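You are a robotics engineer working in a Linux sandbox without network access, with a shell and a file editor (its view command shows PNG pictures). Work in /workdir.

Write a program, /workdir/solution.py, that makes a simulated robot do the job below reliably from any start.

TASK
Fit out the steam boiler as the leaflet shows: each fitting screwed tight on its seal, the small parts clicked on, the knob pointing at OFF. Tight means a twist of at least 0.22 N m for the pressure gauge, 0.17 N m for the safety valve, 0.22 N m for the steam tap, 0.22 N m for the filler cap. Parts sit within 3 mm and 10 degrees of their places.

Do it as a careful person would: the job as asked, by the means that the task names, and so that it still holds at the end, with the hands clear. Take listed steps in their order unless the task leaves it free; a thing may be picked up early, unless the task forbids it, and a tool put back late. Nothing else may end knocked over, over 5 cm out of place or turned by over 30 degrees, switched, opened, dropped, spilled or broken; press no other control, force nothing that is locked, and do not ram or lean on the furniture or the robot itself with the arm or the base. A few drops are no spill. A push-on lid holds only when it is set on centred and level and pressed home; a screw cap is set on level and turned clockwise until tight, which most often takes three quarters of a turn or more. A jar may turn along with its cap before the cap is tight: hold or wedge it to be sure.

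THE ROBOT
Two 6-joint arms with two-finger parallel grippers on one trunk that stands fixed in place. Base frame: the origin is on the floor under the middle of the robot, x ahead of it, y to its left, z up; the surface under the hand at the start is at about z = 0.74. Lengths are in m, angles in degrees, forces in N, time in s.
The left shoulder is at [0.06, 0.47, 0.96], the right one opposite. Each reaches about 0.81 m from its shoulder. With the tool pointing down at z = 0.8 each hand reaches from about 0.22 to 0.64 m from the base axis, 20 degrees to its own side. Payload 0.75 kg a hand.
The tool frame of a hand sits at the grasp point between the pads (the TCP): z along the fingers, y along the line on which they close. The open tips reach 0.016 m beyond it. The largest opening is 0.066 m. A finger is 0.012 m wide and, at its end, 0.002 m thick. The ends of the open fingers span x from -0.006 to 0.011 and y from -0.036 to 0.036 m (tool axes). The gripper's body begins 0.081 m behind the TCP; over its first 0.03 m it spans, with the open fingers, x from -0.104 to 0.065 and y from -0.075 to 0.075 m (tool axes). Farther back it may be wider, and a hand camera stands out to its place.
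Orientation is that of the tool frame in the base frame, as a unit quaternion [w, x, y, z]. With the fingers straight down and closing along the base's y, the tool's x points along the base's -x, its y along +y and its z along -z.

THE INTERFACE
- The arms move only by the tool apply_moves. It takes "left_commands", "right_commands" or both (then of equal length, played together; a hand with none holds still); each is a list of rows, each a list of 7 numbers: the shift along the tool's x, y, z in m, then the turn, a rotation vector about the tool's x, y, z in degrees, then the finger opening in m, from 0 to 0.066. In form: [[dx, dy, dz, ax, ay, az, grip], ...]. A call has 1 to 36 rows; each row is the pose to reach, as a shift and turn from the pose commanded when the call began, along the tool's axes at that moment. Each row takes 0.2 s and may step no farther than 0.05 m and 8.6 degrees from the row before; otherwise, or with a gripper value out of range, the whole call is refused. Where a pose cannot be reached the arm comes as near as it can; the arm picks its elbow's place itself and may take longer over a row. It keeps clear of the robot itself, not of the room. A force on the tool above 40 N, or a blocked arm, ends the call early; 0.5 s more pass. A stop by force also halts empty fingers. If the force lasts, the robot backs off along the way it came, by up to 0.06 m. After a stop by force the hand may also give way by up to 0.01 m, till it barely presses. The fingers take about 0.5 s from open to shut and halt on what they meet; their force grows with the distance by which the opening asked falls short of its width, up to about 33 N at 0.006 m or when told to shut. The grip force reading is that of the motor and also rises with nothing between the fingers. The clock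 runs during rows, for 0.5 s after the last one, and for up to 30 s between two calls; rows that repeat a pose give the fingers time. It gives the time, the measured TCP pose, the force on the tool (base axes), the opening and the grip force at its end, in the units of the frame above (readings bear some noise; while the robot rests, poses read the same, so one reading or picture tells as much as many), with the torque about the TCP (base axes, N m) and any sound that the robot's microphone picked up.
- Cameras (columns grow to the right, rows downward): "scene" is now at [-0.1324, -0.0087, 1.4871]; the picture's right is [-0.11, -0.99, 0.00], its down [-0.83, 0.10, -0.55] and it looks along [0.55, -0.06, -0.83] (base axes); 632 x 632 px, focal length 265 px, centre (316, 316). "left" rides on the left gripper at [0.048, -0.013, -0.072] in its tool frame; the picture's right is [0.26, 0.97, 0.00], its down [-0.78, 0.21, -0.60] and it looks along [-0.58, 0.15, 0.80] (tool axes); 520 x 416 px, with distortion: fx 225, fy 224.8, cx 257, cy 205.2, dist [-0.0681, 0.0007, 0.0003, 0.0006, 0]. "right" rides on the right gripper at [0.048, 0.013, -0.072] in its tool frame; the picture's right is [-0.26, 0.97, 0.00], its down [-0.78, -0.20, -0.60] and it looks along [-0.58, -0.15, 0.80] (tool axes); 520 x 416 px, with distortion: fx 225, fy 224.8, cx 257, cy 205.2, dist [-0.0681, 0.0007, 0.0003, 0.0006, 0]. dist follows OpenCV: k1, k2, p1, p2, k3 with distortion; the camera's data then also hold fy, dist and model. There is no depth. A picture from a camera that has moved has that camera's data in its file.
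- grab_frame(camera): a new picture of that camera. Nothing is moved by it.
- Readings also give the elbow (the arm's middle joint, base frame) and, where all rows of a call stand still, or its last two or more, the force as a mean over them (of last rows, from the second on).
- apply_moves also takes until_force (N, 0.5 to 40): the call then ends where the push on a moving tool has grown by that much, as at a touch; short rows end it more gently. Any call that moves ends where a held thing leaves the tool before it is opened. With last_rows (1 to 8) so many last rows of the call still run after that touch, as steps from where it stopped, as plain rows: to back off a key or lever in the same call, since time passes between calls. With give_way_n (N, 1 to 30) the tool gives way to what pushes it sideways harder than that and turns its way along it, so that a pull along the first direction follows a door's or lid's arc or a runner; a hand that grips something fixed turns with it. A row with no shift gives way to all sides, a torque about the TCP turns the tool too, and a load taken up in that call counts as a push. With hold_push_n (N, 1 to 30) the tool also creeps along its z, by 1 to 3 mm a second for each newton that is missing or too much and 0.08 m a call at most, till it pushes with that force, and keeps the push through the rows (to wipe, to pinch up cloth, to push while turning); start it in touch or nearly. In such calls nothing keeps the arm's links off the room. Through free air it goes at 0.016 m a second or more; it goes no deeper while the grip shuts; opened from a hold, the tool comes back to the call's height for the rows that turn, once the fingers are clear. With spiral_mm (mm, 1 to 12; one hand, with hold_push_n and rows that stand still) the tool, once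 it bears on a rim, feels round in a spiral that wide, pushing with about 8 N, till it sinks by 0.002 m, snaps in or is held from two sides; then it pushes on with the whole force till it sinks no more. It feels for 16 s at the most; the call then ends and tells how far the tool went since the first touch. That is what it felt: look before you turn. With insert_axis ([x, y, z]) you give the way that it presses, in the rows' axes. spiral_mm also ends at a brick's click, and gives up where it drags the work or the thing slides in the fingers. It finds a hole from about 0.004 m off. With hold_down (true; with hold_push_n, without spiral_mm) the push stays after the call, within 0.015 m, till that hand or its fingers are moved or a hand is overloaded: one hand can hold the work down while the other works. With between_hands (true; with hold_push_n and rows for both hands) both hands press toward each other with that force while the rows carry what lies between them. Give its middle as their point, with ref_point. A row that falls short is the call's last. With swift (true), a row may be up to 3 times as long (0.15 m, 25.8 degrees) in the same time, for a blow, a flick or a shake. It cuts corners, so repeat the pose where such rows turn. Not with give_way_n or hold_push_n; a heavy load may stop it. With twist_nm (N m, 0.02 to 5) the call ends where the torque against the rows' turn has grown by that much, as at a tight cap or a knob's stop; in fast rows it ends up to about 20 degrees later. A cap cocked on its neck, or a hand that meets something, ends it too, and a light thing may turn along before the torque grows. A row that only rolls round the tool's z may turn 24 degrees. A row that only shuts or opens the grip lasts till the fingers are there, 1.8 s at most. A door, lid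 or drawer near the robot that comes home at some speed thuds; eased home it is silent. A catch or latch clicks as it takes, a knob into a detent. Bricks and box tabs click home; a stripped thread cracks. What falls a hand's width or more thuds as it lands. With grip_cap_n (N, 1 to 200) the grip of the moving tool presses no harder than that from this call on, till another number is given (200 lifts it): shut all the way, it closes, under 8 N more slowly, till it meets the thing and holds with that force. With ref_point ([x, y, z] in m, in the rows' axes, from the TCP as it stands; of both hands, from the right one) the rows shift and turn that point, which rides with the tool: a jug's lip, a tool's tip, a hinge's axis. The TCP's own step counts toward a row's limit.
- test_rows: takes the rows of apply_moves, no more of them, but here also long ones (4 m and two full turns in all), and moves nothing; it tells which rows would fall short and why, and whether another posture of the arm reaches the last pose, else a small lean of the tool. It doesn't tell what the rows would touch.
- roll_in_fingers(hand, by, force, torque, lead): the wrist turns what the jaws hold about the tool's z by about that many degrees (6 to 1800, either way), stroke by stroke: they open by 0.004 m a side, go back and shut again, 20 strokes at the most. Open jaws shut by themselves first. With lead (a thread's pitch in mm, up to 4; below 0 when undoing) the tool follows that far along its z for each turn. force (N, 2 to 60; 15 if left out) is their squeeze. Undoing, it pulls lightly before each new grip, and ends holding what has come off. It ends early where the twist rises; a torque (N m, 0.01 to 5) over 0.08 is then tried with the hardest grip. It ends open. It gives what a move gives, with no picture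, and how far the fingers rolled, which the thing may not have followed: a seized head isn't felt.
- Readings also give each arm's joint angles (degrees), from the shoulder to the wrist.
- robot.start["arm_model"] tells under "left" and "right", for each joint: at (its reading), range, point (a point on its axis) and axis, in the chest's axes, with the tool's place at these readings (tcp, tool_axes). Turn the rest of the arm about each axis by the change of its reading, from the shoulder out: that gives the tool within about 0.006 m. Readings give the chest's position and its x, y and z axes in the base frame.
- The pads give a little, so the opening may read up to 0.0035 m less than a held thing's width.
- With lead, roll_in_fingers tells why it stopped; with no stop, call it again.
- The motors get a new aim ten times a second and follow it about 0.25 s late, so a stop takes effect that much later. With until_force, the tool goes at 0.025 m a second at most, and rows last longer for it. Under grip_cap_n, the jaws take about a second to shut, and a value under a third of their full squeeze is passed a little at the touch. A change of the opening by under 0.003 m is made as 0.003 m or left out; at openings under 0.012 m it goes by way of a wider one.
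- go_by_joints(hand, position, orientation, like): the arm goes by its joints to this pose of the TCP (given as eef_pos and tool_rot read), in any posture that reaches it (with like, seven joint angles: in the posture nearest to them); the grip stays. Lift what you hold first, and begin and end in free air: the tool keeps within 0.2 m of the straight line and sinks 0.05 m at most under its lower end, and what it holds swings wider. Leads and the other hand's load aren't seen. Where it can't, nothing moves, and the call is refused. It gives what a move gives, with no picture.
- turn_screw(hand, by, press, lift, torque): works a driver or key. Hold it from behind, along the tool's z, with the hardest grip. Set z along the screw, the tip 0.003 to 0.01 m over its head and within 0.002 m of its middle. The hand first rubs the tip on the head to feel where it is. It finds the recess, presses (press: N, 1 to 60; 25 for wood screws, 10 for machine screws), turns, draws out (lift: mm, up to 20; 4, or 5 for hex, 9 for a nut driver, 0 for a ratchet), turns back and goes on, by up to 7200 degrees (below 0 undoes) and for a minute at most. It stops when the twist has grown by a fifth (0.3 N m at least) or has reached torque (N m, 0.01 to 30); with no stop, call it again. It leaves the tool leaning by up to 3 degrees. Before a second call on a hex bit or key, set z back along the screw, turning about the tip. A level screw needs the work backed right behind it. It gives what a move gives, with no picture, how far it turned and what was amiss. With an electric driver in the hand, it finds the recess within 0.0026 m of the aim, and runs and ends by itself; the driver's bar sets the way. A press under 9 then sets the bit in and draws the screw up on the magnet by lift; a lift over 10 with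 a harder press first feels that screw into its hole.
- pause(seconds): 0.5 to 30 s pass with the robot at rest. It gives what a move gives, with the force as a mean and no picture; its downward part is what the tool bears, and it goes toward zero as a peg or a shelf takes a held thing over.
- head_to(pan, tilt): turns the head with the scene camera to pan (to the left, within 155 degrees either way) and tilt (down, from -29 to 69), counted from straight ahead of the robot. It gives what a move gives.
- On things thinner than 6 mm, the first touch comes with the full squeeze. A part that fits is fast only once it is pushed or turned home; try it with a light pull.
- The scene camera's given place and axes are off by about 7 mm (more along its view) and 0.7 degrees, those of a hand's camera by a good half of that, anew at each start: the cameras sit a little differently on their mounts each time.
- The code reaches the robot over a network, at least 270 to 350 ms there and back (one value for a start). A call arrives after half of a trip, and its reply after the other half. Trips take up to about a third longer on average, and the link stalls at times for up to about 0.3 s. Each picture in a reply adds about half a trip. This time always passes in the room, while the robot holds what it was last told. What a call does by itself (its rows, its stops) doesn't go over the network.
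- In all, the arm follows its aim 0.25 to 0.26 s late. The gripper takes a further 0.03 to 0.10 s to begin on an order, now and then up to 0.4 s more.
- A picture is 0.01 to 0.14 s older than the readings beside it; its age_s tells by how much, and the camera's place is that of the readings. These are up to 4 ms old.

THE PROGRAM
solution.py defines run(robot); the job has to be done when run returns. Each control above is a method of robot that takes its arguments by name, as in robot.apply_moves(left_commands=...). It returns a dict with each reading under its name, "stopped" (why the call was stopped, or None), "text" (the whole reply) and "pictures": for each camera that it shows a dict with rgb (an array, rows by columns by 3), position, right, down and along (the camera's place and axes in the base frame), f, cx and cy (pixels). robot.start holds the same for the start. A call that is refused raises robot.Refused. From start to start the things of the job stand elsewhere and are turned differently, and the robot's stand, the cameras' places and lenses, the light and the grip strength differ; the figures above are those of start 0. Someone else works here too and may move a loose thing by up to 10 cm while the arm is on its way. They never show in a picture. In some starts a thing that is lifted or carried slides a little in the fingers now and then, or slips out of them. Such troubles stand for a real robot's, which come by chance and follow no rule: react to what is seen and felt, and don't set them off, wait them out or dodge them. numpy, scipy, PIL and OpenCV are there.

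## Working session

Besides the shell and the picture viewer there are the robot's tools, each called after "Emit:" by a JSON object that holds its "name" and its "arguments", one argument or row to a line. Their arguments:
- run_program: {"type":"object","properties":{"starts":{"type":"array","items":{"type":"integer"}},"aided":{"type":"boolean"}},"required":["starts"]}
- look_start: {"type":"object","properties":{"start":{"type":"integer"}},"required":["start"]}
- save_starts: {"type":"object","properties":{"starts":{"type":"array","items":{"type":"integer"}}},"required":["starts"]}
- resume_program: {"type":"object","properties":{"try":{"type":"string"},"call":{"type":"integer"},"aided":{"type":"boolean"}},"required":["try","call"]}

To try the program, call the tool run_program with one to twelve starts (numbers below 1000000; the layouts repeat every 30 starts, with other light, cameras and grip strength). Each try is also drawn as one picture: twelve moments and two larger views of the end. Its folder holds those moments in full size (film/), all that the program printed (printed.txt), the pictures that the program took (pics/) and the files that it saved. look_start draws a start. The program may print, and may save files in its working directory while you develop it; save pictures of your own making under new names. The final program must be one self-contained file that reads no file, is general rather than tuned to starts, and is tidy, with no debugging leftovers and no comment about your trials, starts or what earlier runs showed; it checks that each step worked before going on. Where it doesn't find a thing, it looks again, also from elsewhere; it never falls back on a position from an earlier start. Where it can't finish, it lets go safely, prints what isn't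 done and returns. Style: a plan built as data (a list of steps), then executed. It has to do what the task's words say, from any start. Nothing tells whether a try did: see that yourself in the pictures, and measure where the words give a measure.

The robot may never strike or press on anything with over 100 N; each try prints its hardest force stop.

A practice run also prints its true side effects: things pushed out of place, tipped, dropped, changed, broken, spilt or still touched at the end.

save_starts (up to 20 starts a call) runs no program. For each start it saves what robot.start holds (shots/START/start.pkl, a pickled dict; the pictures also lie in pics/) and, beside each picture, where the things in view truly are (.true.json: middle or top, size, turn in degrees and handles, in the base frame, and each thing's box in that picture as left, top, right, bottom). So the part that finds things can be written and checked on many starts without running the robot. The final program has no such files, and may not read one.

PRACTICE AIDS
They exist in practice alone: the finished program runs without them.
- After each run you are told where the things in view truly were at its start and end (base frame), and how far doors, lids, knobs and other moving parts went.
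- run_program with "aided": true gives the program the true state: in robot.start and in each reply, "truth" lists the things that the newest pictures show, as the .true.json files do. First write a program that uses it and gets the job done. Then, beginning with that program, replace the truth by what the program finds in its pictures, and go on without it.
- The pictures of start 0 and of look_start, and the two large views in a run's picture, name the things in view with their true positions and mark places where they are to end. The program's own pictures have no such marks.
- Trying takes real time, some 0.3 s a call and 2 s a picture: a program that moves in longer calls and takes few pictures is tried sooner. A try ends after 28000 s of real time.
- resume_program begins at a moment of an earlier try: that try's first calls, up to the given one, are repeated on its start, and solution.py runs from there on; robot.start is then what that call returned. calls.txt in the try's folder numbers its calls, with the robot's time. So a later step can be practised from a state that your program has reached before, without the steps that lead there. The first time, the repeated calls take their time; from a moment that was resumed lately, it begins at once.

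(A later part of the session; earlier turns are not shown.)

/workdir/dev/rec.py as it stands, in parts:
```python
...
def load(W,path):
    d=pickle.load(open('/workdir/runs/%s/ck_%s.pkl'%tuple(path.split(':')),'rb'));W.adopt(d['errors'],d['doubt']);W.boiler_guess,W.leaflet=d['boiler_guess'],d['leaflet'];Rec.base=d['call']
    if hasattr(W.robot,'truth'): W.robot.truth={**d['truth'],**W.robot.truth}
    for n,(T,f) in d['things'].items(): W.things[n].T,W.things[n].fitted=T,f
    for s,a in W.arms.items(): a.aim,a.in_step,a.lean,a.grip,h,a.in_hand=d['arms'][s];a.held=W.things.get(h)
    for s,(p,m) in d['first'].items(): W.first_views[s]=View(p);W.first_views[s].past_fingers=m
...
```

```bash
cd /workdir; head -22 runs/059_start1/printed.txt | cut -c1-260; python3 -c "
import pickle
s=pickle.load(open('shots/1/start.pkl','rb'))
for j in s['arm_model']['left']['joints'] if 'joints' in s['arm_model']['left'] else s['arm_model']['left'].items(): print(j)" | cut -c1-200
```

```text
[ -39.   34.   72.    0.   73. -143.]
  sw -20 [0.453, 0.155, 0.878] 16.0 0 err [ 0.3 -0.3 -0.1 -0.4 -0.   0.5] w 48.8 F [-10.   8.   2.] Tz 0.07 Tt -0.07 roll lead 0.5 []
  sw -40 [0.453, 0.155, 0.878] -5.0 0 err [ 0.5 -0.4 -0.4 -0.1 -0.1  0.1] w 48.6 F [-14.  10.  -2.] Tz 0.09 Tt -0.08 roll lead 0.5 []
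  sw -60 [0.453, 0.155, 0.878] -25.0 0 err [ 0.4 -0.6 -0.3  0.3 -0.2  0.1] w 48.6 F [-15.  11.  -5.] Tz 0.05 Tt -0.04 roll lead 0.7 []
!! 119 ['left hand out of reach, approached as far as the arm can: row 15 (row 15: joint 6 at its
  sw 180 [0.453, 0.155, 0.878] -26.0 0 err [  -4.1    4.9    4.6    0.7   -0.5 -136.1] w 59.5 F [-7.  6. -2.] Tz 0.03 Tt -0.04 roll lead 0.3 ['left hand out of reach, approached as far as the arm can: row 15 (row 15: joint 6 at its end (1 is at the shoulder); 
  sw 120 [0.453, 0.155, 0.878] 51.0 0 err [ 1.1 -0.   1.  -0.2 -0.4  0.4] w 49.3 F [ 20. -14.   1.] Tz 0.10 Tt -0.08 roll lead 0.7 []
  sw 60 [0.453, 0.155, 0.877] -8.0 0 err [ 1.1 -1.2  1.1 -0.3 -0.4  0.1] w 49.3 F [ 17. -13.  -0.] Tz 0.07 Tt -0.06 roll lead 0.5 []
!! 124 ['left hand out of reach, approached as far as the arm can: row 5 (row 5: joint 6 at its e
  sw 0 [0.453, 0.155, 0.877] -24.0 0 err [-1.6 -3.2  1.7 -0.5 -0.3 44.1] w 49.3 F [ 16. -12.  -1.] Tz 0.10 Tt -0.11 roll lead 0.5 ['left hand out of reach, approached as far as the arm can: row 5 (row 5: joint 6 at its end (1 is at the shoulder); short by 0.00
  sw -60 [0.453, 0.155, 0.887] -124.0 4 err [-3.1 -2.5 12.6 -0.7 -0.5  0.3] w 48.8 F [-15.   9.  -2.] Tz 0.06 Tt -0.05 roll lead 0.8 []
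!! 130 ['left hand out of reach, approached as far as the arm can: row 15 (row 15: joint 6 at its
  sw 180 [0.453, 0.155, 0.878] -124.0 0 err [  -5.7    2.2   13.9    1.4   -1.5 -136.5] w 59.8 F [ 4. -2.  0.] Tz 0.05 Tt -0.04 roll lead 0.6 ['left hand out of reach, approached as far as the arm can: row 15 (row 15: joint 6 at its end (1 is at the shoulder);
  sw 120 [0.453, 0.155, 0.878] -125.0 0 err [-0.6 -0.8  9.  -0.4 -0.7  0.1] w 0.0 F [ 21. -15.   1.] Tz 0.05 Tt -0.04 roll lead 0.5 []
  sw 60 [0.453, 0.155, 0.878] -125.0 0 err [-1.7 -1.4  7.9 -0.2 -0.8 -0. ] w 0.0 F [ 18. -15.  -0.] Tz 0.05 Tt -0.04 roll lead 0.7 []
!! 135 ['left hand out of reach, approached as far as the arm can: row 5 (row 5: joint 6 at its e
  sw 0 [0.453, 0.155, 0.878] -125.0 0 err [-2.3 -2.8  6.3 -0.6 -0.1 44.2] w 0.0 F [ 15. -11.   2.] Tz 0.06 Tt -0.05 roll lead 0.7 ['left hand out of reach, approached as far as the arm can: row 5 (row 5: joint 6 at its end (1 is at the shoulder); short by 0.00
  sw -60 [0.453, 0.155, 0.878] -124.0 0 err [-3.2 -2.6 10.2 -0.4 -0.9 -0.1] w 0.0 F [-17.  13.  -4.] Tz 0.04 Tt -0.03 roll lead 0.7 []
!! 141 ['left hand out of reach, approached as far as the arm can: row 15 (row 15: joint 6 at its
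  sw 180 [0.453, 0.155, 0.878] -124.0 0 err [  -7.5    3.4   10.6    1.2   -0.8 -136.6] w 59.7 F [ 4. -3.  2.] Tz 0.04 Tt -0.03 roll lead 0.9 ['left hand out of reach, approached as far as the arm can: row 15 (row 15: joint 6 at its end (1 is at the shoulder);
  sw 120 [0.453, 0.155, 0.878] -124.0 0 err [-2.5 -2.4  6.5  0.1 -0.7  0.1] w 0.0 F [ 20. -16.   2.] Tz 0.07 Tt -0.06 roll lead 1.1 []
  sw 60 [0.453, 0.155, 0.878] -124.0 0 err [-0.7 -1.3  6.   0.  -0.8  0.2] w 0.0 F [ 19. -16.   1.] Tz 0.07 Tt -0.06 roll lead 1.1 []
('at', [49.83, 5.44, 0.01, 78.94, -0.01, 96.36, 49.8])
('range', [[-175.0, 175.0], [-104.0, 70.0], [0.0, 0.0], [2.0, 178.0], [-175.0, 175.0], [-105.0, 126.0], [-175.0, 175.0]])
('point', [[0.06, 0.47, -0.048], [0.06, 0.47, 0.0], [0.06, 0.47, 0.0], [0.1166, 0.403, 0.293], [0.245, 0.2509, 0.3126], [0.3092, 0.1748, 0.3224], [0.3083, 0.1759, 0.2176]])
('axis', [[0.0, 0.0, -1.0], [0.7642, 0.645, 0.0], [0.0, 0.0, 0.0], [0.7642, 0.645, 0.0], [-0.6419, 0.7605, -0.0979], [0.7642, 0.645, 0.0002], [0.0082, -0.0101, 0.9999]])
('slides', [False, False, False, False, False, False, False])
('tcp', [0.3076, 0.1768, 0.1226])
('tool_axes', [[-1.0, -0.0002, 0.0074], [-0.0002, 1.0, 0.0101], [-0.0074, 0.0101, -0.9999]])
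```

```bash
cd /workdir && ls && wc -l src/*.py dev/*.py && cat mk.sh
```

```text
dev
mk.sh
pics
runs
shots
solution.py
src
start0
tab.py
   102 src/a_geometry.py
   200 src/b_arm.py
   128 src/c_space.py
   131 src/d_solids.py
   210 src/e_vision.py
   138 src/f_things.py
   307 src/g_world.py
    79 src/h_moves.py
    99 src/i_grasps.py
   102 src/j_hands.py
   131 dev/a_geometry.py
    40 dev/ba.py
   121 dev/base.py
    43 dev/boil.py
    14 dev/boil2.py
    20 dev/cam.py
    13 dev/e1.py
    23 dev/e10.py
    17 dev/e11.py
    12 dev/e12.py
    10 dev/e13.py
    24 dev/e14.py
     5 dev/e15.py
    11 dev/e16.py
    22 dev/e17.py
    28 dev/e18.py
    18 dev/e2.py
    27 dev/e3.py
    64 dev/e4.py
    17 dev/e5.py
    20 dev/e6.py
    19 dev/e7.py
    26 dev/e8.py
    21 dev/e9.py
    21 dev/fake.py
    20 dev/fing.py
    48 dev/fing2.py
    84 dev/hlp.py
    58 dev/kba.py
    35 dev/kin.py
    37 dev/lib.py
    17 dev/mont.py
    35 dev/pm.py
    61 dev/rec.py
    15 dev/show.py
     3 dev/sub.py
     6 dev/sv.py
    24 dev/t1.py
    27 dev/t10.py
    24 dev/t11.py
     7 dev/t12.py
    15 dev/t13.py
    18 dev/t14.py
    21 dev/t15.py
    16 dev/t16.py
    13 dev/t17.py
    25 dev/t18.py
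     9 dev/t19.py
    16 dev/t2.py
     8 dev/t20.py
    13 dev/t21.py
    15 dev/t22.py
    12 dev/t23.py
     6 dev/t24.py
     6 dev/t25.py
    22 dev/t26.py
    17 dev/t27.py
    18 dev/t28.py
     6 dev/t29.py
    15 dev/t3.py
     8 dev/t30.py
    18 dev/t31.py
     8 dev/t32.py
    14 dev/t33.py
    23 dev/t4.py
    22 dev/t5.py
    21 dev/t6.py
    12 dev/t7.py
    28 dev/t8.py
    19 dev/t9.py
    15 dev/top.py
   114 dev/vis0.py
  3337 total
#!/bin/bash
# usage: mk.sh experiment.py  -> builds solution.py from src + recorder + experiment
cd /workdir && cat src/[a-y]_*.py dev/rec.py dev/hlp.py dev/$1 > solution.py && python3 -c "import ast;ast.parse(open('solution.py').read())"
```

```bash
cd /workdir && cat src/a_geometry.py src/b_arm.py
```

```text
from functools import cached_property

import cv2
import numpy as np
from scipy.spatial import ConvexHull
from scipy.spatial.transform import Rotation

# ---------------------------------------------------------------------------- rigid geometry
# Poses are 4x4 matrices, lengths are in metres and angles in degrees.

MM = 0.001
UP = np.array([0.0, 0.0, 1.0])
norm = np.linalg.norm


def unit(v):
    return np.asarray(v, float) / np.maximum(norm(v, axis=-1, keepdims=True), 1e-12)


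def ramp(value, low, high):
    return np.clip((value - low) / (high - low), 0, 1)


def turn(vector):
    return Rotation.from_rotvec(np.radians(vector)).as_matrix()


def turn_of(R):
    return Rotation.from_matrix(R).as_rotvec(degrees=True)


def pose(p=(0, 0, 0), R=None):
    T = np.eye(4)
    T[:3, 3] = p
    if R is not None:
        T[:3, :3] = R
    return T


def identities(shape):
    return np.tile(np.eye(4), shape + (1, 1))


def rot(axis, angle):
    """The turn about the axis 'x', 'y' or 'z'; an array of angles gives an array of poses."""
    i, j = {'x': (1, 2), 'y': (2, 0), 'z': (0, 1)}[axis]
    T = identities(np.shape(angle))
    T[..., i, i] = T[..., j, j] = np.cos(np.radians(angle))
    T[..., j, i] = np.sin(np.radians(angle))
    T[..., i, j] = -T[..., j, i]
    return T


def shift(x=0.0, y=0.0, z=0.0):
    T = identities(np.broadcast(x, y, z).shape)
    T[..., 0, 3], T[..., 1, 3], T[..., 2, 3] = x, y, z
    return T


def inverse(T):
    return np.linalg.inv(T)


def apply(T, points):
    points = np.asarray(points, float)
    if points.ndim == 1:
        return T[..., :3, :3] @ points + T[..., :3, 3]
    return points @ np.swapaxes(T[..., :3, :3], -1, -2) + T[..., None, :3, 3]


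def nudge(T, x, centre=None):
    """T shifted by x[:3] and turned by x[3:] about a centre, all in the outer frame."""
    x = np.asarray(x, float)
    centre = T[:3, 3] if centre is None else centre
    move = identities(x.shape[:-1])
    move[..., :3, :3] = turn(x[..., 3:6])
    move[..., :3, 3] = centre + x[..., :3] - move[..., :3, :3] @ centre
    return move @ T


def gap(A, B):
    """The nudge that takes pose B to pose A."""
    return np.r_[A[:3, 3] - B[:3, 3], turn_of(A[:3, :3] @ B[:3, :3].T)]


def between(A, B, step=0.006, swing=3.0):
    """Poses along the straight way from A to B, both included."""
    x = gap(B, A)
    count = int(max(norm(x[:3]) / step, norm(x[3:]) / swing)) + 2
    return nudge(A, np.linspace(0, 1, count)[:, None] * x)


def wrap(angle, period=360.0):
    return (angle + period / 2) % period - period / 2


def heading(v):
    return np.degrees(np.arctan2(v[..., 1], v[..., 0]))


def angle_between(a, b):
    return np.degrees(np.arccos(np.clip((unit(a) * unit(b)).sum(-1), -1, 1)))


# ---------------------------------------------------------------------------- the arms
# Joints: waist, shoulder, elbow, forearm roll, wrist pitch, wrist roll.

SIDES = ('left', 'right')
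SIGN = {'left': 1, 'right': -1}
SHOULDER = {side: np.array([0.06, 0.47 * SIGN[side], 0.96]) for side in SIDES}
UPPER_ARM, CRANK, FOREARM, HAND = np.hypot(0.3, 0.06), np.degrees(np.arctan2(0.06, 0.3)), 0.3, 0.2
LOWEST = np.array([-110, -70, 34, -160, 15, -168.0])
HIGHEST = np.array([110, 64, 165, 160, 119, 168.0])
STIFFNESS = np.array([120, 290, 290, 58, 130, 20.0])  # N m per radian
WIDE = 0.066
TIP = np.array([0.0043, 0.0, 0.016])

class Trouble(Exception):
    """A step went otherwise than planned."""


def forward(side, q):
    """The tool pose at joint angles q."""
    q = np.moveaxis(np.asarray(q, float), -1, 0)
    return (shift(*SHOULDER[side]) @ rot('z', q[0]) @ rot('y', q[1]) @ shift(0.06, 0, 0.3) @ rot('y', q[2])
            @ shift(z=FOREARM) @ rot('z', q[3]) @ rot('y', q[4]) @ rot('z', q[5]) @ shift(z=HAND))


def solve(side, T):
    """The joint angles for tool pose T, with the elbow up and the wrist bent down."""
    wrist = T[..., :3, 3] - HAND * T[..., :3, 2] - SHOULDER[side]
    cosine = ((wrist ** 2).sum(-1) - UPPER_ARM ** 2 - FOREARM ** 2) / (2 * UPPER_ARM * FOREARM)
    bend = np.arccos(np.clip(cosine, -1, 1))
    pitch = np.arctan2(norm(wrist[..., :2], axis=-1), wrist[..., 2]) \
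        - np.arctan2(FOREARM * np.sin(bend), UPPER_ARM + FOREARM * np.cos(bend))
    waist, shoulder, elbow = heading(wrist), np.degrees(pitch) - CRANK, np.degrees(bend) + CRANK
    M = rot('y', -shoulder - elbow) @ rot('z', -waist) @ T
    return np.stack([waist, shoulder, elbow, heading(M[..., :2, 2]), angle_between(M[..., :3, 2], UP),
                     heading(M[..., 2, :2] * [-1, 1])], -1)


def slack(q):
    """Degrees left to the nearest working limit of a joint; negative beyond one."""
    return np.minimum(q - LOWEST, HIGHEST - q).min(-1)


def jacobian(side, q, point):
    """How a point on the tool shifts, and the tool turns, for a degree of each joint."""
    T = forward(side, np.vstack([q, q + 0.01 * np.eye(6)])) @ pose(point)
    return np.stack([gap(moved, T[0]) * 100 for moved in T[1:]], 1)


def nominal_mount(side):
    s = SIGN[side]
    axes = np.array([[0.2572 * s, 0.9663, 0], [-0.7755, 0.2064 * s, -0.5966], [-0.5765, 0.1534 * s, 0.8026]])
    return pose([0.048, -0.013 * s, -0.072], Rotation.from_matrix(axes.T).as_matrix())


def servo_model(q):
    """How far each joint sags from its aim, and how far friction makes it trail."""
    _, shoulder, elbow, roll, pitch, _ = np.moveaxis(np.radians(q), -1, 0)
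    sine, cosine = np.sin(shoulder + elbow), np.cos(shoulder + elbow)
    upper, fore, one = 0.06 * np.cos(shoulder) + 0.3 * np.sin(shoulder), 0.3 * sine, np.ones(np.shape(roll))
    hand = HAND * (sine * np.cos(pitch) + cosine * np.sin(pitch) * np.cos(roll))
    sag = [0 * one, 0.03 + 3.83 * upper + 2.31 * fore + 1.71 * hand, -0.35 + 2.43 * fore + 0.19 * hand,
           -2.7 * HAND * sine * np.sin(pitch) * np.sin(roll), 1.2 * hand, 0 * one]
    friction = [0.12 * one, 0.5 + 1.46 * upper + 1.36 * fore + 0.51 * hand, 0.05 + 1.68 * fore - 1.92 * hand,
                0.2 * one, 0.3 * one, 0.25 * one]
    return np.stack(sag, -1), np.stack(friction, -1)


class Arm:
    """One arm: what it was told, what it reads, and where it truly is."""

    def __init__(self, robot, side):
        self.robot, self.side = robot, side
        self.offset = np.zeros(6)
        self.mount, self.stand = nominal_mount(side), np.eye(4)
        self.aim, self.in_step = None, False
        self.lean = np.zeros(6)
        self.grip = WIDE
        self.held, self.in_hand = None, None
        self.take_reading(robot.start)

    def take_reading(self, reply):
        w, x, y, z = reply[self.side + '_tool_rot']
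        read = pose(reply[self.side + '_eef_pos'], Rotation.from_quat([x, y, z, w]).as_matrix())
        self.read = solve(self.side, read)
        self.width = reply[self.side + '_gripper_width']
        self.squeeze = reply[self.side + '_grasp_force']
        self.force = np.array(reply[self.side + '_contact_force'])
        self.reply = reply

    @property
    def q(self):
        return self.read + self.offset

    @property
    def tool(self):
        return self.tool_at(self.q)

    def tool_at(self, q):
        return self.stand @ forward(self.side, q)

    def joints_for(self, T):
        return solve(self.side, inverse(self.stand) @ T)

    def jump(self, q):
        """Goes by the joints through free air, which also makes the commanded pose known."""
        aim = q - self.offset - servo_model(q)[0]
        T = forward(self.side, aim)
        x, y, z, w = Rotation.from_matrix(T[:3, :3]).as_quat()
        like = np.insert(aim * [-SIGN[self.side], 1, 1, -SIGN[self.side], 1, -SIGN[self.side]], 2, 0)
        self.take_reading(self.robot.go_by_joints(hand=self.side, position=T[:3, 3].tolist(),
                                                  orientation=[w, x, y, z], like=like.tolist()))
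        self.aim, self.in_step, self.lean = aim, True, np.zeros(6)

    def command(self, aims, pace=1.0, wait=0, **options):
        """Plays a path of commanded joint angles; pace is the share of the top speed."""
        aims = np.vstack([self.aim, aims])
        T = forward(self.side, aims)
        swing = Rotation.from_matrix(np.swapaxes(T[:-1, :3, :3], 1, 2) @ T[1:, :3, :3]).magnitude()
        lengths = np.maximum.reduce([norm(np.diff(T[:, :3, 3], axis=0), axis=1) / 0.042, np.degrees(swing) / 7.6,
                                     np.abs(np.diff(aims, axis=0)).max(1) / 10]) / pace
        clock = np.r_[0, np.cumsum(lengths + 1e-9)]
        ticks = np.linspace(0, clock[-1], int(clock[-1]) + 2)[1:]
        aims = np.stack([np.interp(ticks, clock, joint) for joint in aims.T], 1)
        aims = np.vstack([aims, np.tile(aims[-1], (wait, 1))])
        while len(aims):
            steps = inverse(forward(self.side, self.aim)) @ forward(self.side, aims[:36])
            turns = turn_of(steps[:, :3, :3])
            count = 1 + int(np.cumprod(norm(np.diff(turns, axis=0), axis=1) < 8.5).sum())
            rows = np.c_[steps[:, :3, 3], turns, np.full(len(steps), self.grip)][:count]
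            lead = self.aim - self.read
            reply = self.robot.apply_moves(**{self.side + '_commands': rows.tolist()}, **options)
            self.take_reading(reply)
            self.aim, aims = aims[count - 1], aims[count:]
            if reply['stopped'] or 'out of reach' in reply['text']:
                self.aim, self.in_step = self.read + (0 if reply['stopped'] else np.clip(lead, -1, 1)), False
                return False
        return True

    def follow(self, path, **options):
        """Leads the joints along a path of true angles, allowing for their sag and friction."""
        path = np.vstack([self.q, path])
        leans = [self.lean]
        for step in np.diff(path, axis=0):
            leans.append(np.clip(leans[-1] + step / 0.2, -1, 1))
        sag, friction = servo_model(path)
        aims = path - self.offset - sag + 0.85 * friction * leans
        aims += (self.aim - aims[0]) * np.exp(-norm(path - path[0], axis=1, keepdims=True) / 40)
        self.lean = leans[-1]
        return self.command(aims[1:], **options)

    def slide(self, T, **options):
        """Moves the tool along a straight line."""
        path = self.joints_for(between(self.tool, T)[1:])
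        if slack(path).min() < -5:
            raise Trouble('the arm cannot reach that far')
        return self.follow(path, **options)

    def nudge(self, x, point, **options):
        """Shifts and turns the commanded pose by x about a point that rides on the tool."""
        aim = self.tool_at(self.aim)
        return self.command(self.joints_for(between(aim, nudge(aim, x, apply(aim, point)))[1:]), **options)

    def yielding(self, point, force):
        """The degrees by which the joints' aims must lead for a point on the tool to push with this force."""
        return np.degrees(np.degrees(jacobian(self.side, self.q, point)[:3]).T @ force / STIFFNESS)

    def step_down(self, error, drop, point):
        """Sinks by a small step, which keeps the sticking shoulder sliding one way, and takes out most of
        what a point on the tool is off sideways."""
        aim = self.tool_at(self.aim)
        step = error * [0.6, 0.6, 0, 0.4, 0.4, 0.4] - drop * np.eye(6)[2]
        aim = self.joints_for(nudge(aim, step, apply(aim, point)))
        if drop > 0 and aim[1] > self.aim[1]:
            sag, friction = servo_model(self.q)
            aim[1] += max(0, (self.read - sag + 0.85 * friction - self.aim)[1])
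            self.lean[1] = 1
        if not self.command([aim]):
            raise Trouble(f'the {self.side} arm was stopped')

    def error(self, T, point):
        return gap(T @ pose(point), self.tool @ pose(point))

    def home_in(self, T, point, across=0.6 * MM, tries=10):
        """Comes down on T till a point on the tool is no farther off sideways than that."""
        for _ in range(tries):
            error = self.error(T, point)
            if error[2] > -1.0 * MM and norm(error[:2]) < across:
                return True
            self.step_down(error, np.clip(-0.65 * error[2], 0, (6 if error[2] < -0.012 else 3.5) * MM), point)
        return False

    def sink(self, T, point, patience=3):
        """Sinks toward T till it is there or bears lightly on something; returns the height left."""
        heights = [-self.error(T, point)[2]]
        while heights[-1] > 0.5 * MM and (len(heights) <= patience or heights[-1 - patience] - heights[-1] > 1.5 * MM):
            self.step_down(self.error(T, point), 2.5 * MM, point)
            heights.append(-self.error(T, point)[2])
        return heights[-1]
```

```bash
cd /workdir && cat src/c_space.py src/d_solids.py src/f_things.py
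```

```text
# ---------------------------------------------------------------------------- free space

TABLE = 0.74


class Bulk:
    """A box or an upright cylinder in its own frame, for keeping clear of."""

    def __init__(self, T, half, round_=False):
        self.T, self.half, self.round = T, np.asarray(half, float), round_
        self.back, self.radius = inverse(T), norm(half)

    def moved(self, T):
        return Bulk(T @ self.T, self.half, self.round)

    def distance(self, points):
        d = np.abs(points @ self.back[:3, :3].T + self.back[:3, 3])
        if self.round:
            d = np.stack([np.hypot(d[..., 0], d[..., 1]), d[..., 2]], -1)
        d -= self.half[-d.shape[-1]:]
        return norm(np.maximum(d, 0), axis=-1) + np.minimum(d.max(-1), 0)

    def surface(self):
        """Points spread over the outside."""
        heights = np.linspace(-1, 1, int(self.half[2] / 0.006) + 2)
        angles = np.radians(np.arange(0, 360, 30))
        ring = np.c_[np.cos(angles), np.sin(angles)] if self.round else \
            np.array([(1, 1), (1, -1), (-1, 1), (-1, -1)])
        return apply(self.T, np.array([[x, y, z] for z in heights for x, y in ring]) * self.half)


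def post(radius, low, high, at=(0, 0)):
    """A cylinder from sizes in mm."""
    return Bulk(shift(at[0] * MM, at[1] * MM, (low + high) / 2 * MM),
                np.array([radius, radius, (high - low) / 2]) * MM, True)


def slab(x, y, z):
    """A box from its spans in mm."""
    spans = np.array([x, y, z]) * MM
    return Bulk(pose(spans.mean(1)), np.diff(spans)[:, 0] / 2)


def finger_section(z):
    """The spans of a finger at z along the tool: across it, and outward from the half opening (mm)."""
    return [np.interp(z, [-55, 16], ends) for ends in ((-26.4, -0.65), (23.35, 9.17), (7.13, 0), (32.9, 1.93))]


def gripper_balls():
    """Balls (x, y, z, radius in mm) that cover one finger, and those that cover the rest of the hand."""
    finger = []
    for z in (16, 11, 5, -2, -10, -19, -29, -40, -52, -66):
        low, high, inner, outer = finger_section(z)
        high = 29 if z < -45 else high
        finger += [(x, y, z, (16 - z) * 0.04) for x in np.linspace(low, high, 3)
                   for y in ((inner, outer) if z > -15 else (inner, (inner + outer) / 2, outer))]
    body = [(x, y, -97, 19) for x in (-16, 16) for y in np.linspace(-62, 62, 7)]
    body += [(55, y, -88, 18) for y in (-14, 14)] + [(38, 0, -97, 16)]
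    body += [(x, y, z, 23) for x, z in ((-100, -124), (-78, -130), (-50, -130)) for y in (-8, 8)]
    body += [(0, 0, z, 48) for z in (-145, -180, -215)]
    return np.array(finger) * MM, np.array(body) * MM


FINGER_BALLS, BODY_BALLS = gripper_balls()


def hand_balls(width):
    finger = FINGER_BALLS + [0, width / 2, 0, 0]
    return np.vstack([finger, finger * [1, -1, 1, 1], BODY_BALLS])


def clearance(tools, balls, bulks, enough=0.03):
    """For each tool pose, the least gap between the balls that ride on it and the table or a bulk."""
    tools = tools.reshape(-1, 4, 4)
    points = apply(tools, balls[:, :3])
    gaps = np.minimum((points[..., 2] - TABLE - balls[:, 3]).min(1), enough)
    coarse = apply(tools, np.array([(0, 0, -0.02), (0, 0, -0.13)]))
    reach = [np.max((norm(balls[:, :3] - (0, 0, z), axis=1) + balls[:, 3])[part], initial=0) + enough
             for z, part in ((-0.02, balls[:, 2] > -0.06), (-0.13, balls[:, 2] <= -0.06))]
    for bulk in bulks:
        near = (bulk.distance(coarse) < reach).any(1) & (gaps > -0.004)
        if near.any():
            gaps[near] = np.minimum(gaps[near], (bulk.distance(points[near]) - balls[:, 3]).min(1))
    return gaps


def joint_line(a, b):
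    count = int(np.max(np.abs(b - a) * [1, 1, 0.8, 0.3, 0.35, 0.2]) / 1.5) + 2
    return np.linspace(a, b, count)


def route(arm, start, goal, balls, bulks, margin=0.025):
    """A joint path that keeps a margin, less only where it leaves its start and nears its goal."""
    ends = arm.tool_at(np.array([start, goal]))
    end_gaps = clearance(ends, balls, bulks)

    def line_is_free(a, b):
        T = arm.tool_at(joint_line(a, b))
        wanted = [gap_ - 0.002 + 0.2 * norm(T[:, :3, 3] - end[:3, 3], axis=1) for gap_, end in zip(end_gaps, ends)]
        return np.all(clearance(T, balls, bulks) >= np.minimum(margin, np.minimum(*wanted)))

    def lifted(q, height):
        T = arm.tool_at(q)
        inward = unit((SHOULDER[arm.side] - T[:3, 3]) * [1, 1, 0])
        options = arm.joints_for(np.array([pose(UP * height + inward * d) @ T for d in np.arange(0, 0.16, 0.015)]))
        return next((option for option in options if slack(option) > -3), q)

    heights = (0, 0.04, 0.08, 0.13, 0.19, 0.26)
    leaving, nearing = ([q if h == 0 else lifted(q, h) for h in heights] for q in (start, goal))
    ways = [[start, leaving[i], nearing[j], goal] for i in range(6) for j in range(6)]
    ways.sort(key=lambda way: sum(len(joint_line(a, b)) for a, b in zip(way, way[1:])))
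    rng = np.random.default_rng(0)
    for _ in range(40):
        via = (start + goal) / 2 + rng.normal(size=6) * [20, 12, 15, 20, 15, 20] + [0, -25, 10, 0, 0, 0]
        ways.append([start, leaving[rng.integers(4)], np.clip(via, LOWEST, HIGHEST), nearing[rng.integers(4)], goal])
    checked = {}
    for way in ways:
        for a, b in zip(way, way[1:]):
            key = a.tobytes() + b.tobytes()
            if key not in checked:
                checked[key] = line_is_free(a, b)
            if not checked[key]:
                break
        else:
            return np.vstack([start] + [joint_line(a, b)[1:] for a, b in zip(way, way[1:])])
    return None


# ---------------------------------------------------------------------------- shapes, as cameras see them

RED, GREEN, BLUE, BRASS, STEEL, GREY, BLACK, WHITE, WOOD, VAGUE, HOLE, NOTHING = range(12)


class Solid:
    """A convex body of one material, lofted through rings of corner points."""

    def __init__(self, rings, material):
        a = np.asarray(rings, float)
        b = np.roll(a, -1, 1)
        count, sides = a.shape[:2]
        self.material, self.rings, self.corners = material, a, a.reshape(-1, 3)
        self.centre = self.corners.mean(0)
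        self.radius = norm(self.corners - self.centre, axis=1).max()
        caps = [np.cross(a[i], b[i]).sum(0) for i in (0, -1)]
        normals = unit(np.vstack([np.cross(b[1:] - a[:-1], a[1:] - b[:-1]).reshape(-1, 3), caps]))
        on_face = np.vstack([((a[1:] + b[:-1]) / 2).reshape(-1, 3), a[0, 0], a[-1, 0]])
        self.normals = normals * np.sign(((on_face - self.centre) * normals).sum(1))[:, None]
        self.offsets = (self.normals * on_face).sum(1)
        walls = np.arange((count - 1) * sides).reshape(count - 1, sides)
        bands = np.vstack([np.full(sides, walls.size), walls, np.full(sides, walls.size + 1)])
        self.start = np.vstack([a.reshape(-1, 3), a[:-1].reshape(-1, 3)])
        self.end = np.vstack([b.reshape(-1, 3), a[1:].reshape(-1, 3)])
        self.faces = np.c_[np.r_[bands[:-1].ravel(), walls.ravel()],
                           np.r_[bands[1:].ravel(), np.roll(walls, 1, 1).ravel()]]

    def moved(self, T):
        return Solid(apply(T, self.rings), self.material)

    def hit(self, eye, rays):
        """Distance along each unit ray to this solid, infinite where the ray misses it."""
        slope = rays @ self.normals.T + 1e-12
        t = (self.offsets - self.normals @ eye) / slope
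        enter = np.where(slope < 0, t, -np.inf).max(1)
        leave = np.where(slope > 0, t, np.inf).min(1)
        return np.where((enter < leave) & (enter > 0), enter, np.inf)

    def outline(self, eye):
        """Start, end and outward direction of the edges that bound this solid as seen from the eye."""
        front = self.normals @ eye > self.offsets
        edges = front[self.faces[:, 0]] != front[self.faces[:, 1]]
        return self.start[edges], self.end[edges], self.normals[self.faces[edges]].sum(1)


def lathe(material, profile, at=(0, 0), sides=24, phase=0.0, frame=None):
    """A turned solid from (radius, height) pairs in mm; with few sides, a prism."""
    angles = np.radians(phase + np.arange(sides) * 360 / sides)
    grow = 1 + 3.3 / sides ** 2 if sides > 10 else 1.0
    rings = np.array([np.c_[at[0] + r * grow * np.cos(angles), at[1] + r * grow * np.sin(angles),
                            np.full(sides, z)] for r, z in profile]) * MM
    return Solid(rings if frame is None else apply(frame, rings), material)


def drum(material, radius, low, high, chamfer=0.0, **placing):
    top = [(radius, high - chamfer), (radius - chamfer, high)] if chamfer else [(radius, high)]
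    return lathe(material, [(radius, low)] + top, **placing)


def loft(material, *sections):
    """A solid through rectangles, each given as (x span, y span, height) in mm."""
    return Solid(np.array([[(x[0], y[0], z), (x[1], y[0], z), (x[1], y[1], z), (x[0], y[1], z)]
                           for x, y, z in sections]) * MM, material)


def block(material, x, y, z):
    return loft(material, (x, y, z[0]), (x, y, z[1]))


def ring(material, inner, outer, height, pieces=18):
    """The pieces of a flat ring, from sizes in mm."""
    angles = np.linspace(0, 2 * np.pi, pieces + 1)
    spokes = np.c_[np.cos(angles), np.sin(angles), 0 * angles] * (1 + 3.3 / pieces ** 2)
    return [Solid((np.array([inner * a, outer * a, outer * b, inner * b]) + [[[0, 0, 0]], [[0, 0, height]]]) * MM,
                  material) for a, b in zip(spokes, spokes[1:])]


def within_cone(centres, radii, rays):
    """Which balls each ray from the origin passes through: one row for a ball."""
    along = np.maximum(centres @ rays.T, 0)
    return (centres ** 2).sum(-1)[..., None] - along ** 2 < np.square(radii)[..., None]


class Shape:
    """Solids that move as one."""

    def __init__(self, *solids):
        self.solids = solids
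        self.centres = np.array([solid.centre for solid in solids])
        self.radii = np.array([solid.radius for solid in solids])
        self.corners = np.vstack([solid.corners for solid in solids])
        self.centre = (self.corners.min(0) + self.corners.max(0)) / 2
        self.radius = norm(self.corners - self.centre, axis=1).max()

    @cached_property
    def skin(self):
        """Points spread evenly over the open faces, with their normals and materials; the length
        of a normal is the point's weight, which makes small patches of a colour count for more."""
        rng, samples = np.random.default_rng(0), []
        hulls = [ConvexHull(solid.corners) for solid in self.solids]
        density = 300 / sum(hull.area for hull in hulls)
        for solid, hull in zip(self.solids, hulls):
            a, b, c = np.moveaxis(solid.corners[hull.simplices], 1, 0)
            areas = np.cumsum(norm(np.cross(b - a, c - a), axis=1)) / 2 * density
            faces = np.searchsorted(areas, np.arange(rng.random(), areas[-1]))
            points = np.einsum('nk,nkd->nd', rng.dirichlet([1, 1, 1], len(faces)), solid.corners[hull.simplices[faces]])
            samples.append(np.c_[points, hull.equations[faces, :3], np.full(len(faces), solid.material)])
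        samples = np.vstack(samples)
        outside = samples[:, :3] + 0.02 * MM * samples[:, 3:6]
        buried = np.any([(outside @ solid.normals.T < solid.offsets).all(1) for solid in self.solids], 0)
        samples = samples[~buried & (samples[:, 6] < VAGUE)]
        materials = samples[:, 6].astype(int)
        return samples[:, :3], samples[:, 3:6] / np.sqrt(np.bincount(materials)[materials, None] + 3), materials


def cast(bodies, rays):
    """Distance and material of what each ray meets first; bodies are (shape, pose in the camera's frame)."""
    distance, material = np.full(len(rays), np.inf), np.full(len(rays), NOTHING)
    for shape, T in bodies:
        near = np.flatnonzero(within_cone(apply(T, shape.centre), shape.radius, rays))
        if not len(near):
            continue
        eye, local = -T[:3, 3] @ T[:3, :3], rays[near] @ T[:3, :3]
        for solid, passes in zip(shape.solids, within_cone(shape.centres - eye, shape.radii, local)):
            if passes.any():
                t, which = solid.hit(eye, local[passes]), near[passes]
                closer = t < distance[which]
                distance[which[closer]], material[which[closer]] = t[closer], solid.material
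    return distance, material


# ---------------------------------------------------------------------------- the things of the job
# Sizes are in mm. A part's frame lies at its lower end, z along its axis; the boiler's on its top face.

BOILER_HEIGHT = 0.100
STUDS = {'GAUGE': (100, 13.6, 4.8, 2.2), 'SAFETY': (0, 15.15, 6.45, 3.75), 'STEAM': (-100, 16.85, 8.2, 5.4)}
SITES = {'WATER': (-36, 100), 'OUTLET': (-36, -105), 'red post': (-10, 30), 'green post': (-56, 30),
         'knob pin': (-39, -35), **{name: (56, stud[0]) for name, stud in STUDS.items()}}


def boiler_marks():
    solids = []
    for y, hexagon, radius, bore in STUDS.values():
        solids += [drum(BRASS, hexagon, 0, 4.6, at=(56, y), sides=6), drum(BRASS, radius, 4.6, 22.8, 0.65, at=(56, y)),
                   drum(HOLE, bore, 22.8, 22.85, at=(56, y), sides=14)]
    for site, colour, disc, radius in (('red post', RED, 11.9, 4.7), ('green post', GREEN, 13.4, 6.3)):
        solids += [drum(colour, disc, 0, 0.3, at=SITES[site]), drum(WHITE, radius, 0.3, 8.6, 0.65, at=SITES[site])]
    water, outlet = {'at': SITES['WATER'], 'sides': 32}, {'at': SITES['OUTLET']}
    return solids + [drum(BRASS, 25.9, 0, 4.6, **water), drum(BRASS, 19.25, 4.6, 30.8, 0.65, **water),
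                     drum(BLACK, 14.15, 30.8, 30.85, **water), drum(STEEL, 2.85, 0, 11.8, 0.65, at=SITES['knob pin']),
                     drum(STEEL, 10.9, 0, 20, **outlet), drum(HOLE, 5.05, 20, 20.05, **outlet)]


BOILER_BOX = loft(GREY, ((-88, 98), (-145.6, 145.6), -86), ((-88, 98), (-145.6, 145.6), -3.4),
                  ((-84.6, 94.6), (-142.2, 142.2), 0))
BOILER_MARKS = Shape(*boiler_marks())
BOILER = Shape(BOILER_BOX, *BOILER_MARKS.solids)
BOILER_FOOT = Shape(block(BLACK, (-91, 101), (-149, 149), (-100, -74)), block(GREY, (-7, 17), (-172, 172), (-100, -94)))
BOILER_BULKS = [slab((-90, 100), (-148, 148), (-100, 0)), slab((-7, 17), (-172, 172), (-100, -93)),
                post(26, 0, 4.6, SITES['WATER']), post(19.3, 0, 31, SITES['WATER']), post(11, 0, 20, SITES['OUTLET']),
                post(4.7, 0, 8.6, SITES['red post']), post(6.3, 0, 8.6, SITES['green post']),
                post(2.9, 0, 12, SITES['knob pin'])]
for y_, hexagon_, radius_, _ in STUDS.values():
    BOILER_BULKS += [post(hexagon_, 0, 4.6, (56, y_)), post(radius_, 0, 23, (56, y_))]

LEAFLET = Shape(block(WHITE, (0, 3), (-210, 210), (0, 306)).moved(rot('y', 30)))
LEAFLET_BULK = slab((-4, 40), (-220, 220), (0, 315)).moved(rot('y', 30))
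TABLE_TOP = slab((-212, 400), (-650, 650), (-200, 100))
OFF_TABLE = Shape(block(GREY, (-3000, -212), (-3000, 3000), (-110, -100)),
                  *(block(GREY, (-212, 3000), (650 * s, 3000 * s), (-110, -100)) for s in (1, -1)))
ROOM_BULKS = [slab((-300, 190), (-900, 900), (700, 850))] + [post(100, 740, 1020, (60, y)) for y in (-470, 470)]

FINGER = [Shape(loft(BLACK, ((-26.4, 23.35), (7.13 * s, 32.9 * s), -55), ((-0.65, 9.17), (0, 1.93 * s), 16)))
          for s in (1, -1)]
KNUCKLE = [Shape(drum(BLACK, 13, 7.5 * s, 31 * s, sides=16, frame=shift(0.0166, 0, -0.0511) @ rot('x', -90)),
                 block(BLACK, (-25, 28), (7.5 * s, 32 * s), (-85, -55))) for s in (1, -1)]


class Thing:
    """Something on the table: how it looks, the room it takes, and how a hand may take it."""

    def __init__(self, name, colour, solids, bulks, tilts=(0,), period=0, hold=None, squeeze=22, reversible=False):
        self.name, self.colour, self.shape, self.bulks = name, colour, Shape(*solids), bulks
        self.tilts = tilts            # of its axis, in the poses in which it can rest; the usual one first
        self.period = period          # its look repeats after this turn about its axis; 0 if it is round
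        self.hold = hold              # (height, half width, step between the azimuths at which the jaws fit)
        self.squeeze = squeeze        # N, with which it is carried
        self.reversible = reversible  # either end may be up
        self.whole = self.shape       # what it looks like with all that it carries at the start
        self.middle = UP * self.shape.skin[0][self.shape.skin[2] == colour, 2].mean()
        self.T, self.fitted = None, False

    @property
    def centre(self):
        return apply(self.T, self.middle)

    def resting(self, tilt, x, y, floor):
        """Its pose when it rests at that tilt with its middle over x, y."""
        T = rot('y', tilt) @ pose(-self.middle)
        return shift(x, y, floor - apply(T, self.shape.corners)[:, 2].min()) @ T


def seal(name, colour, inner, outer):
    return Thing(name, colour, ring(colour, inner, outer, 4), [post(outer, 0, 4)], hold=(2, outer, 0),
                 squeeze=20, reversible=True)


def lens(name, colour, radius):
    return Thing(name, colour, [drum(colour, radius, 0, 17, 0.8)], [post(radius, 0, 17)], (0, 90, 180),
                 hold=(11, radius, 0))


SEAL_PEGS = {'black seal': ((-35, -35), 18.2), 'green seal': ((35, -35), 7.7), 'blue seal': ((35, 40), 4.0),
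             'red seal': ((-35, 40), 5.7)}
PEG_SEATS = {name: shift(x * MM, y * MM, 0.022) for name, ((x, y), _) in SEAL_PEGS.items()}
FITTING_PEGS = [((40, 38), 18), ((-39, 39), 7.5), ((-39, -45), 4.5), ((40, -45), 6)]
SPOUT = shift(z=0.03) @ rot('y', 90)


def make_things():
    """Everything that lies about, in the order in which it is best looked for."""
    board = block(WOOD, (-80, 80), (-80, 80), (0, 10))
    pegs = [solid for at, radius in SEAL_PEGS.values()
            for solid in (drum(WOOD, radius + 3.7, 10, 22, at=at), drum(WOOD, radius, 22, 27.6, at=at))]
    lobes = [drum(RED, 6.4, 0, 16, at=rot('z', a)[:2, 0] * 13.6, sides=14) for a in range(0, 360, 60)]
    things = [
        Thing('seal board', WOOD, [board] + pegs, [slab((-80, 80), (-80, 80), (0, 10))]
              + [post(radius + 3.7, 10, 22, at) for at, radius in SEAL_PEGS.values()], period=360),
        Thing('fitting board', WOOD, [board] + [drum(VAGUE, radius, 10, 20, at=at) for at, radius in FITTING_PEGS],
              [slab((-80, 80), (-80, 80), (0, 10))] + [post(radius, 10, 20, at) for at, radius in FITTING_PEGS],
              period=360),
        Thing('stopper stand', WOOD, [drum(WOOD, 22, 0, 20), drum(HOLE, 5, 20, 20.05)], [post(22, 0, 20)]),
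        seal('black seal', BLACK, 19.8, 25.8), seal('green seal', GREEN, 9.05, 15.05),
        seal('red seal', RED, 7.25, 13.35), seal('blue seal', BLUE, 5.55, 11.75),
        Thing('filler cap', BLACK, [drum(BLACK, 24.6, 0, 46, 0.8, sides=32)], [post(25, 0, 46)], (0, 90, 180),
              hold=(34, 24.8, 0)),
        Thing('pressure gauge', WHITE,
              [drum(BRASS, 11.5, 0, 22, sides=6, phase=30), drum(BRASS, 8.5, 22, 27.5),
               drum(VAGUE, 24.75, 27.5, 45, 1.6, sides=32), drum(WHITE, 22.4, 45, 45.05, sides=32)],
              [post(11.5, 0, 27.5), post(24.8, 27.5, 45)], (0, 65, 180), 60, (36.5, 24.75, 0)),
        Thing('strainer', STEEL,
              [drum(STEEL, 12.5, 0, 22), drum(STEEL, 18, 22, 24, sides=32), block(STEEL, (-7, 7), (-2.5, 2.5), (24, 38))],
              [post(12.5, 0, 22), post(18, 22, 24), slab((-7, 7), (-2.5, 2.5), (24, 38))], (0, 80), 180,
              (32, 2.5, 180)),
        Thing('red handwheel', RED, [drum(RED, 20, 0, 16, sides=6)] + lobes, [post(19, 0, 16)], (0, 90, 180), 60,
              (10, 17.6, 60)),
        Thing('safety valve', BRASS,
              [drum(BRASS, 13, 0, 18, sides=6, phase=30), drum(BRASS, 10.45, 18, 30.1),
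               lathe(BRASS, [(12.5, 30.1), (12.5, 53.8), (6.3, 57)]), drum(RED, 3, 57, 62, sides=14),
               drum(RED, 6.55, 62, 66), drum(HOLE, 6.8, -0.05, 0)],
              [post(12.7, 0, 54), post(6.6, 54, 66)], (89, 0), 60, (41, 12.5, 0)),
        Thing('steam tap', BRASS,
              [drum(BRASS, 14.75, 0, 18, sides=6, phase=30), drum(BRASS, 12.15, 18, 45.9, 0.65),
               drum(STEEL, 2.8, 45.9, 57.5, 0.7, sides=14), drum(HOLE, 8.4, -0.05, 0),
               lathe(BRASS, [(5.1, 10), (5.2, 20), (4, 25.8)], sides=14, frame=SPOUT)],
              [post(14.5, 0, 18), post(12.2, 18, 46), post(3, 46, 58), post(5.5, 0, 26).moved(SPOUT)], (95, 0), 360,
              (40, 12.15, 0)),
        Thing('heat knob', BLACK,
              [drum(BLACK, 16.4, 0, 20, 0.9), block(WHITE, (0.8, 15.1), (-2.15, 2.15), (20, 20.1))],
              [post(16.4, 0, 20)], (0, 90, 180), 360, (12, 16.4, 0)),
        Thing('blue stopper', BLUE, [lathe(STEEL, [(3.2, 0), (4.2, 1), (4.2, 16.2)]), drum(BLUE, 10, 16.2, 36, 0.7)],
              [post(4.2, 0, 16), post(10, 16, 36)], (91, 180), hold=(27, 10, 0)),
        lens('green lens', GREEN, 10), lens('red lens', RED, 8.5)]
    things = {thing.name: thing for thing in things}
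    things['seal board'].whole = Shape(board, *pegs, *(solid.moved(seat) for name, seat in PEG_SEATS.items()
                                                       for solid in things[name].shape.solids))
    return things
```

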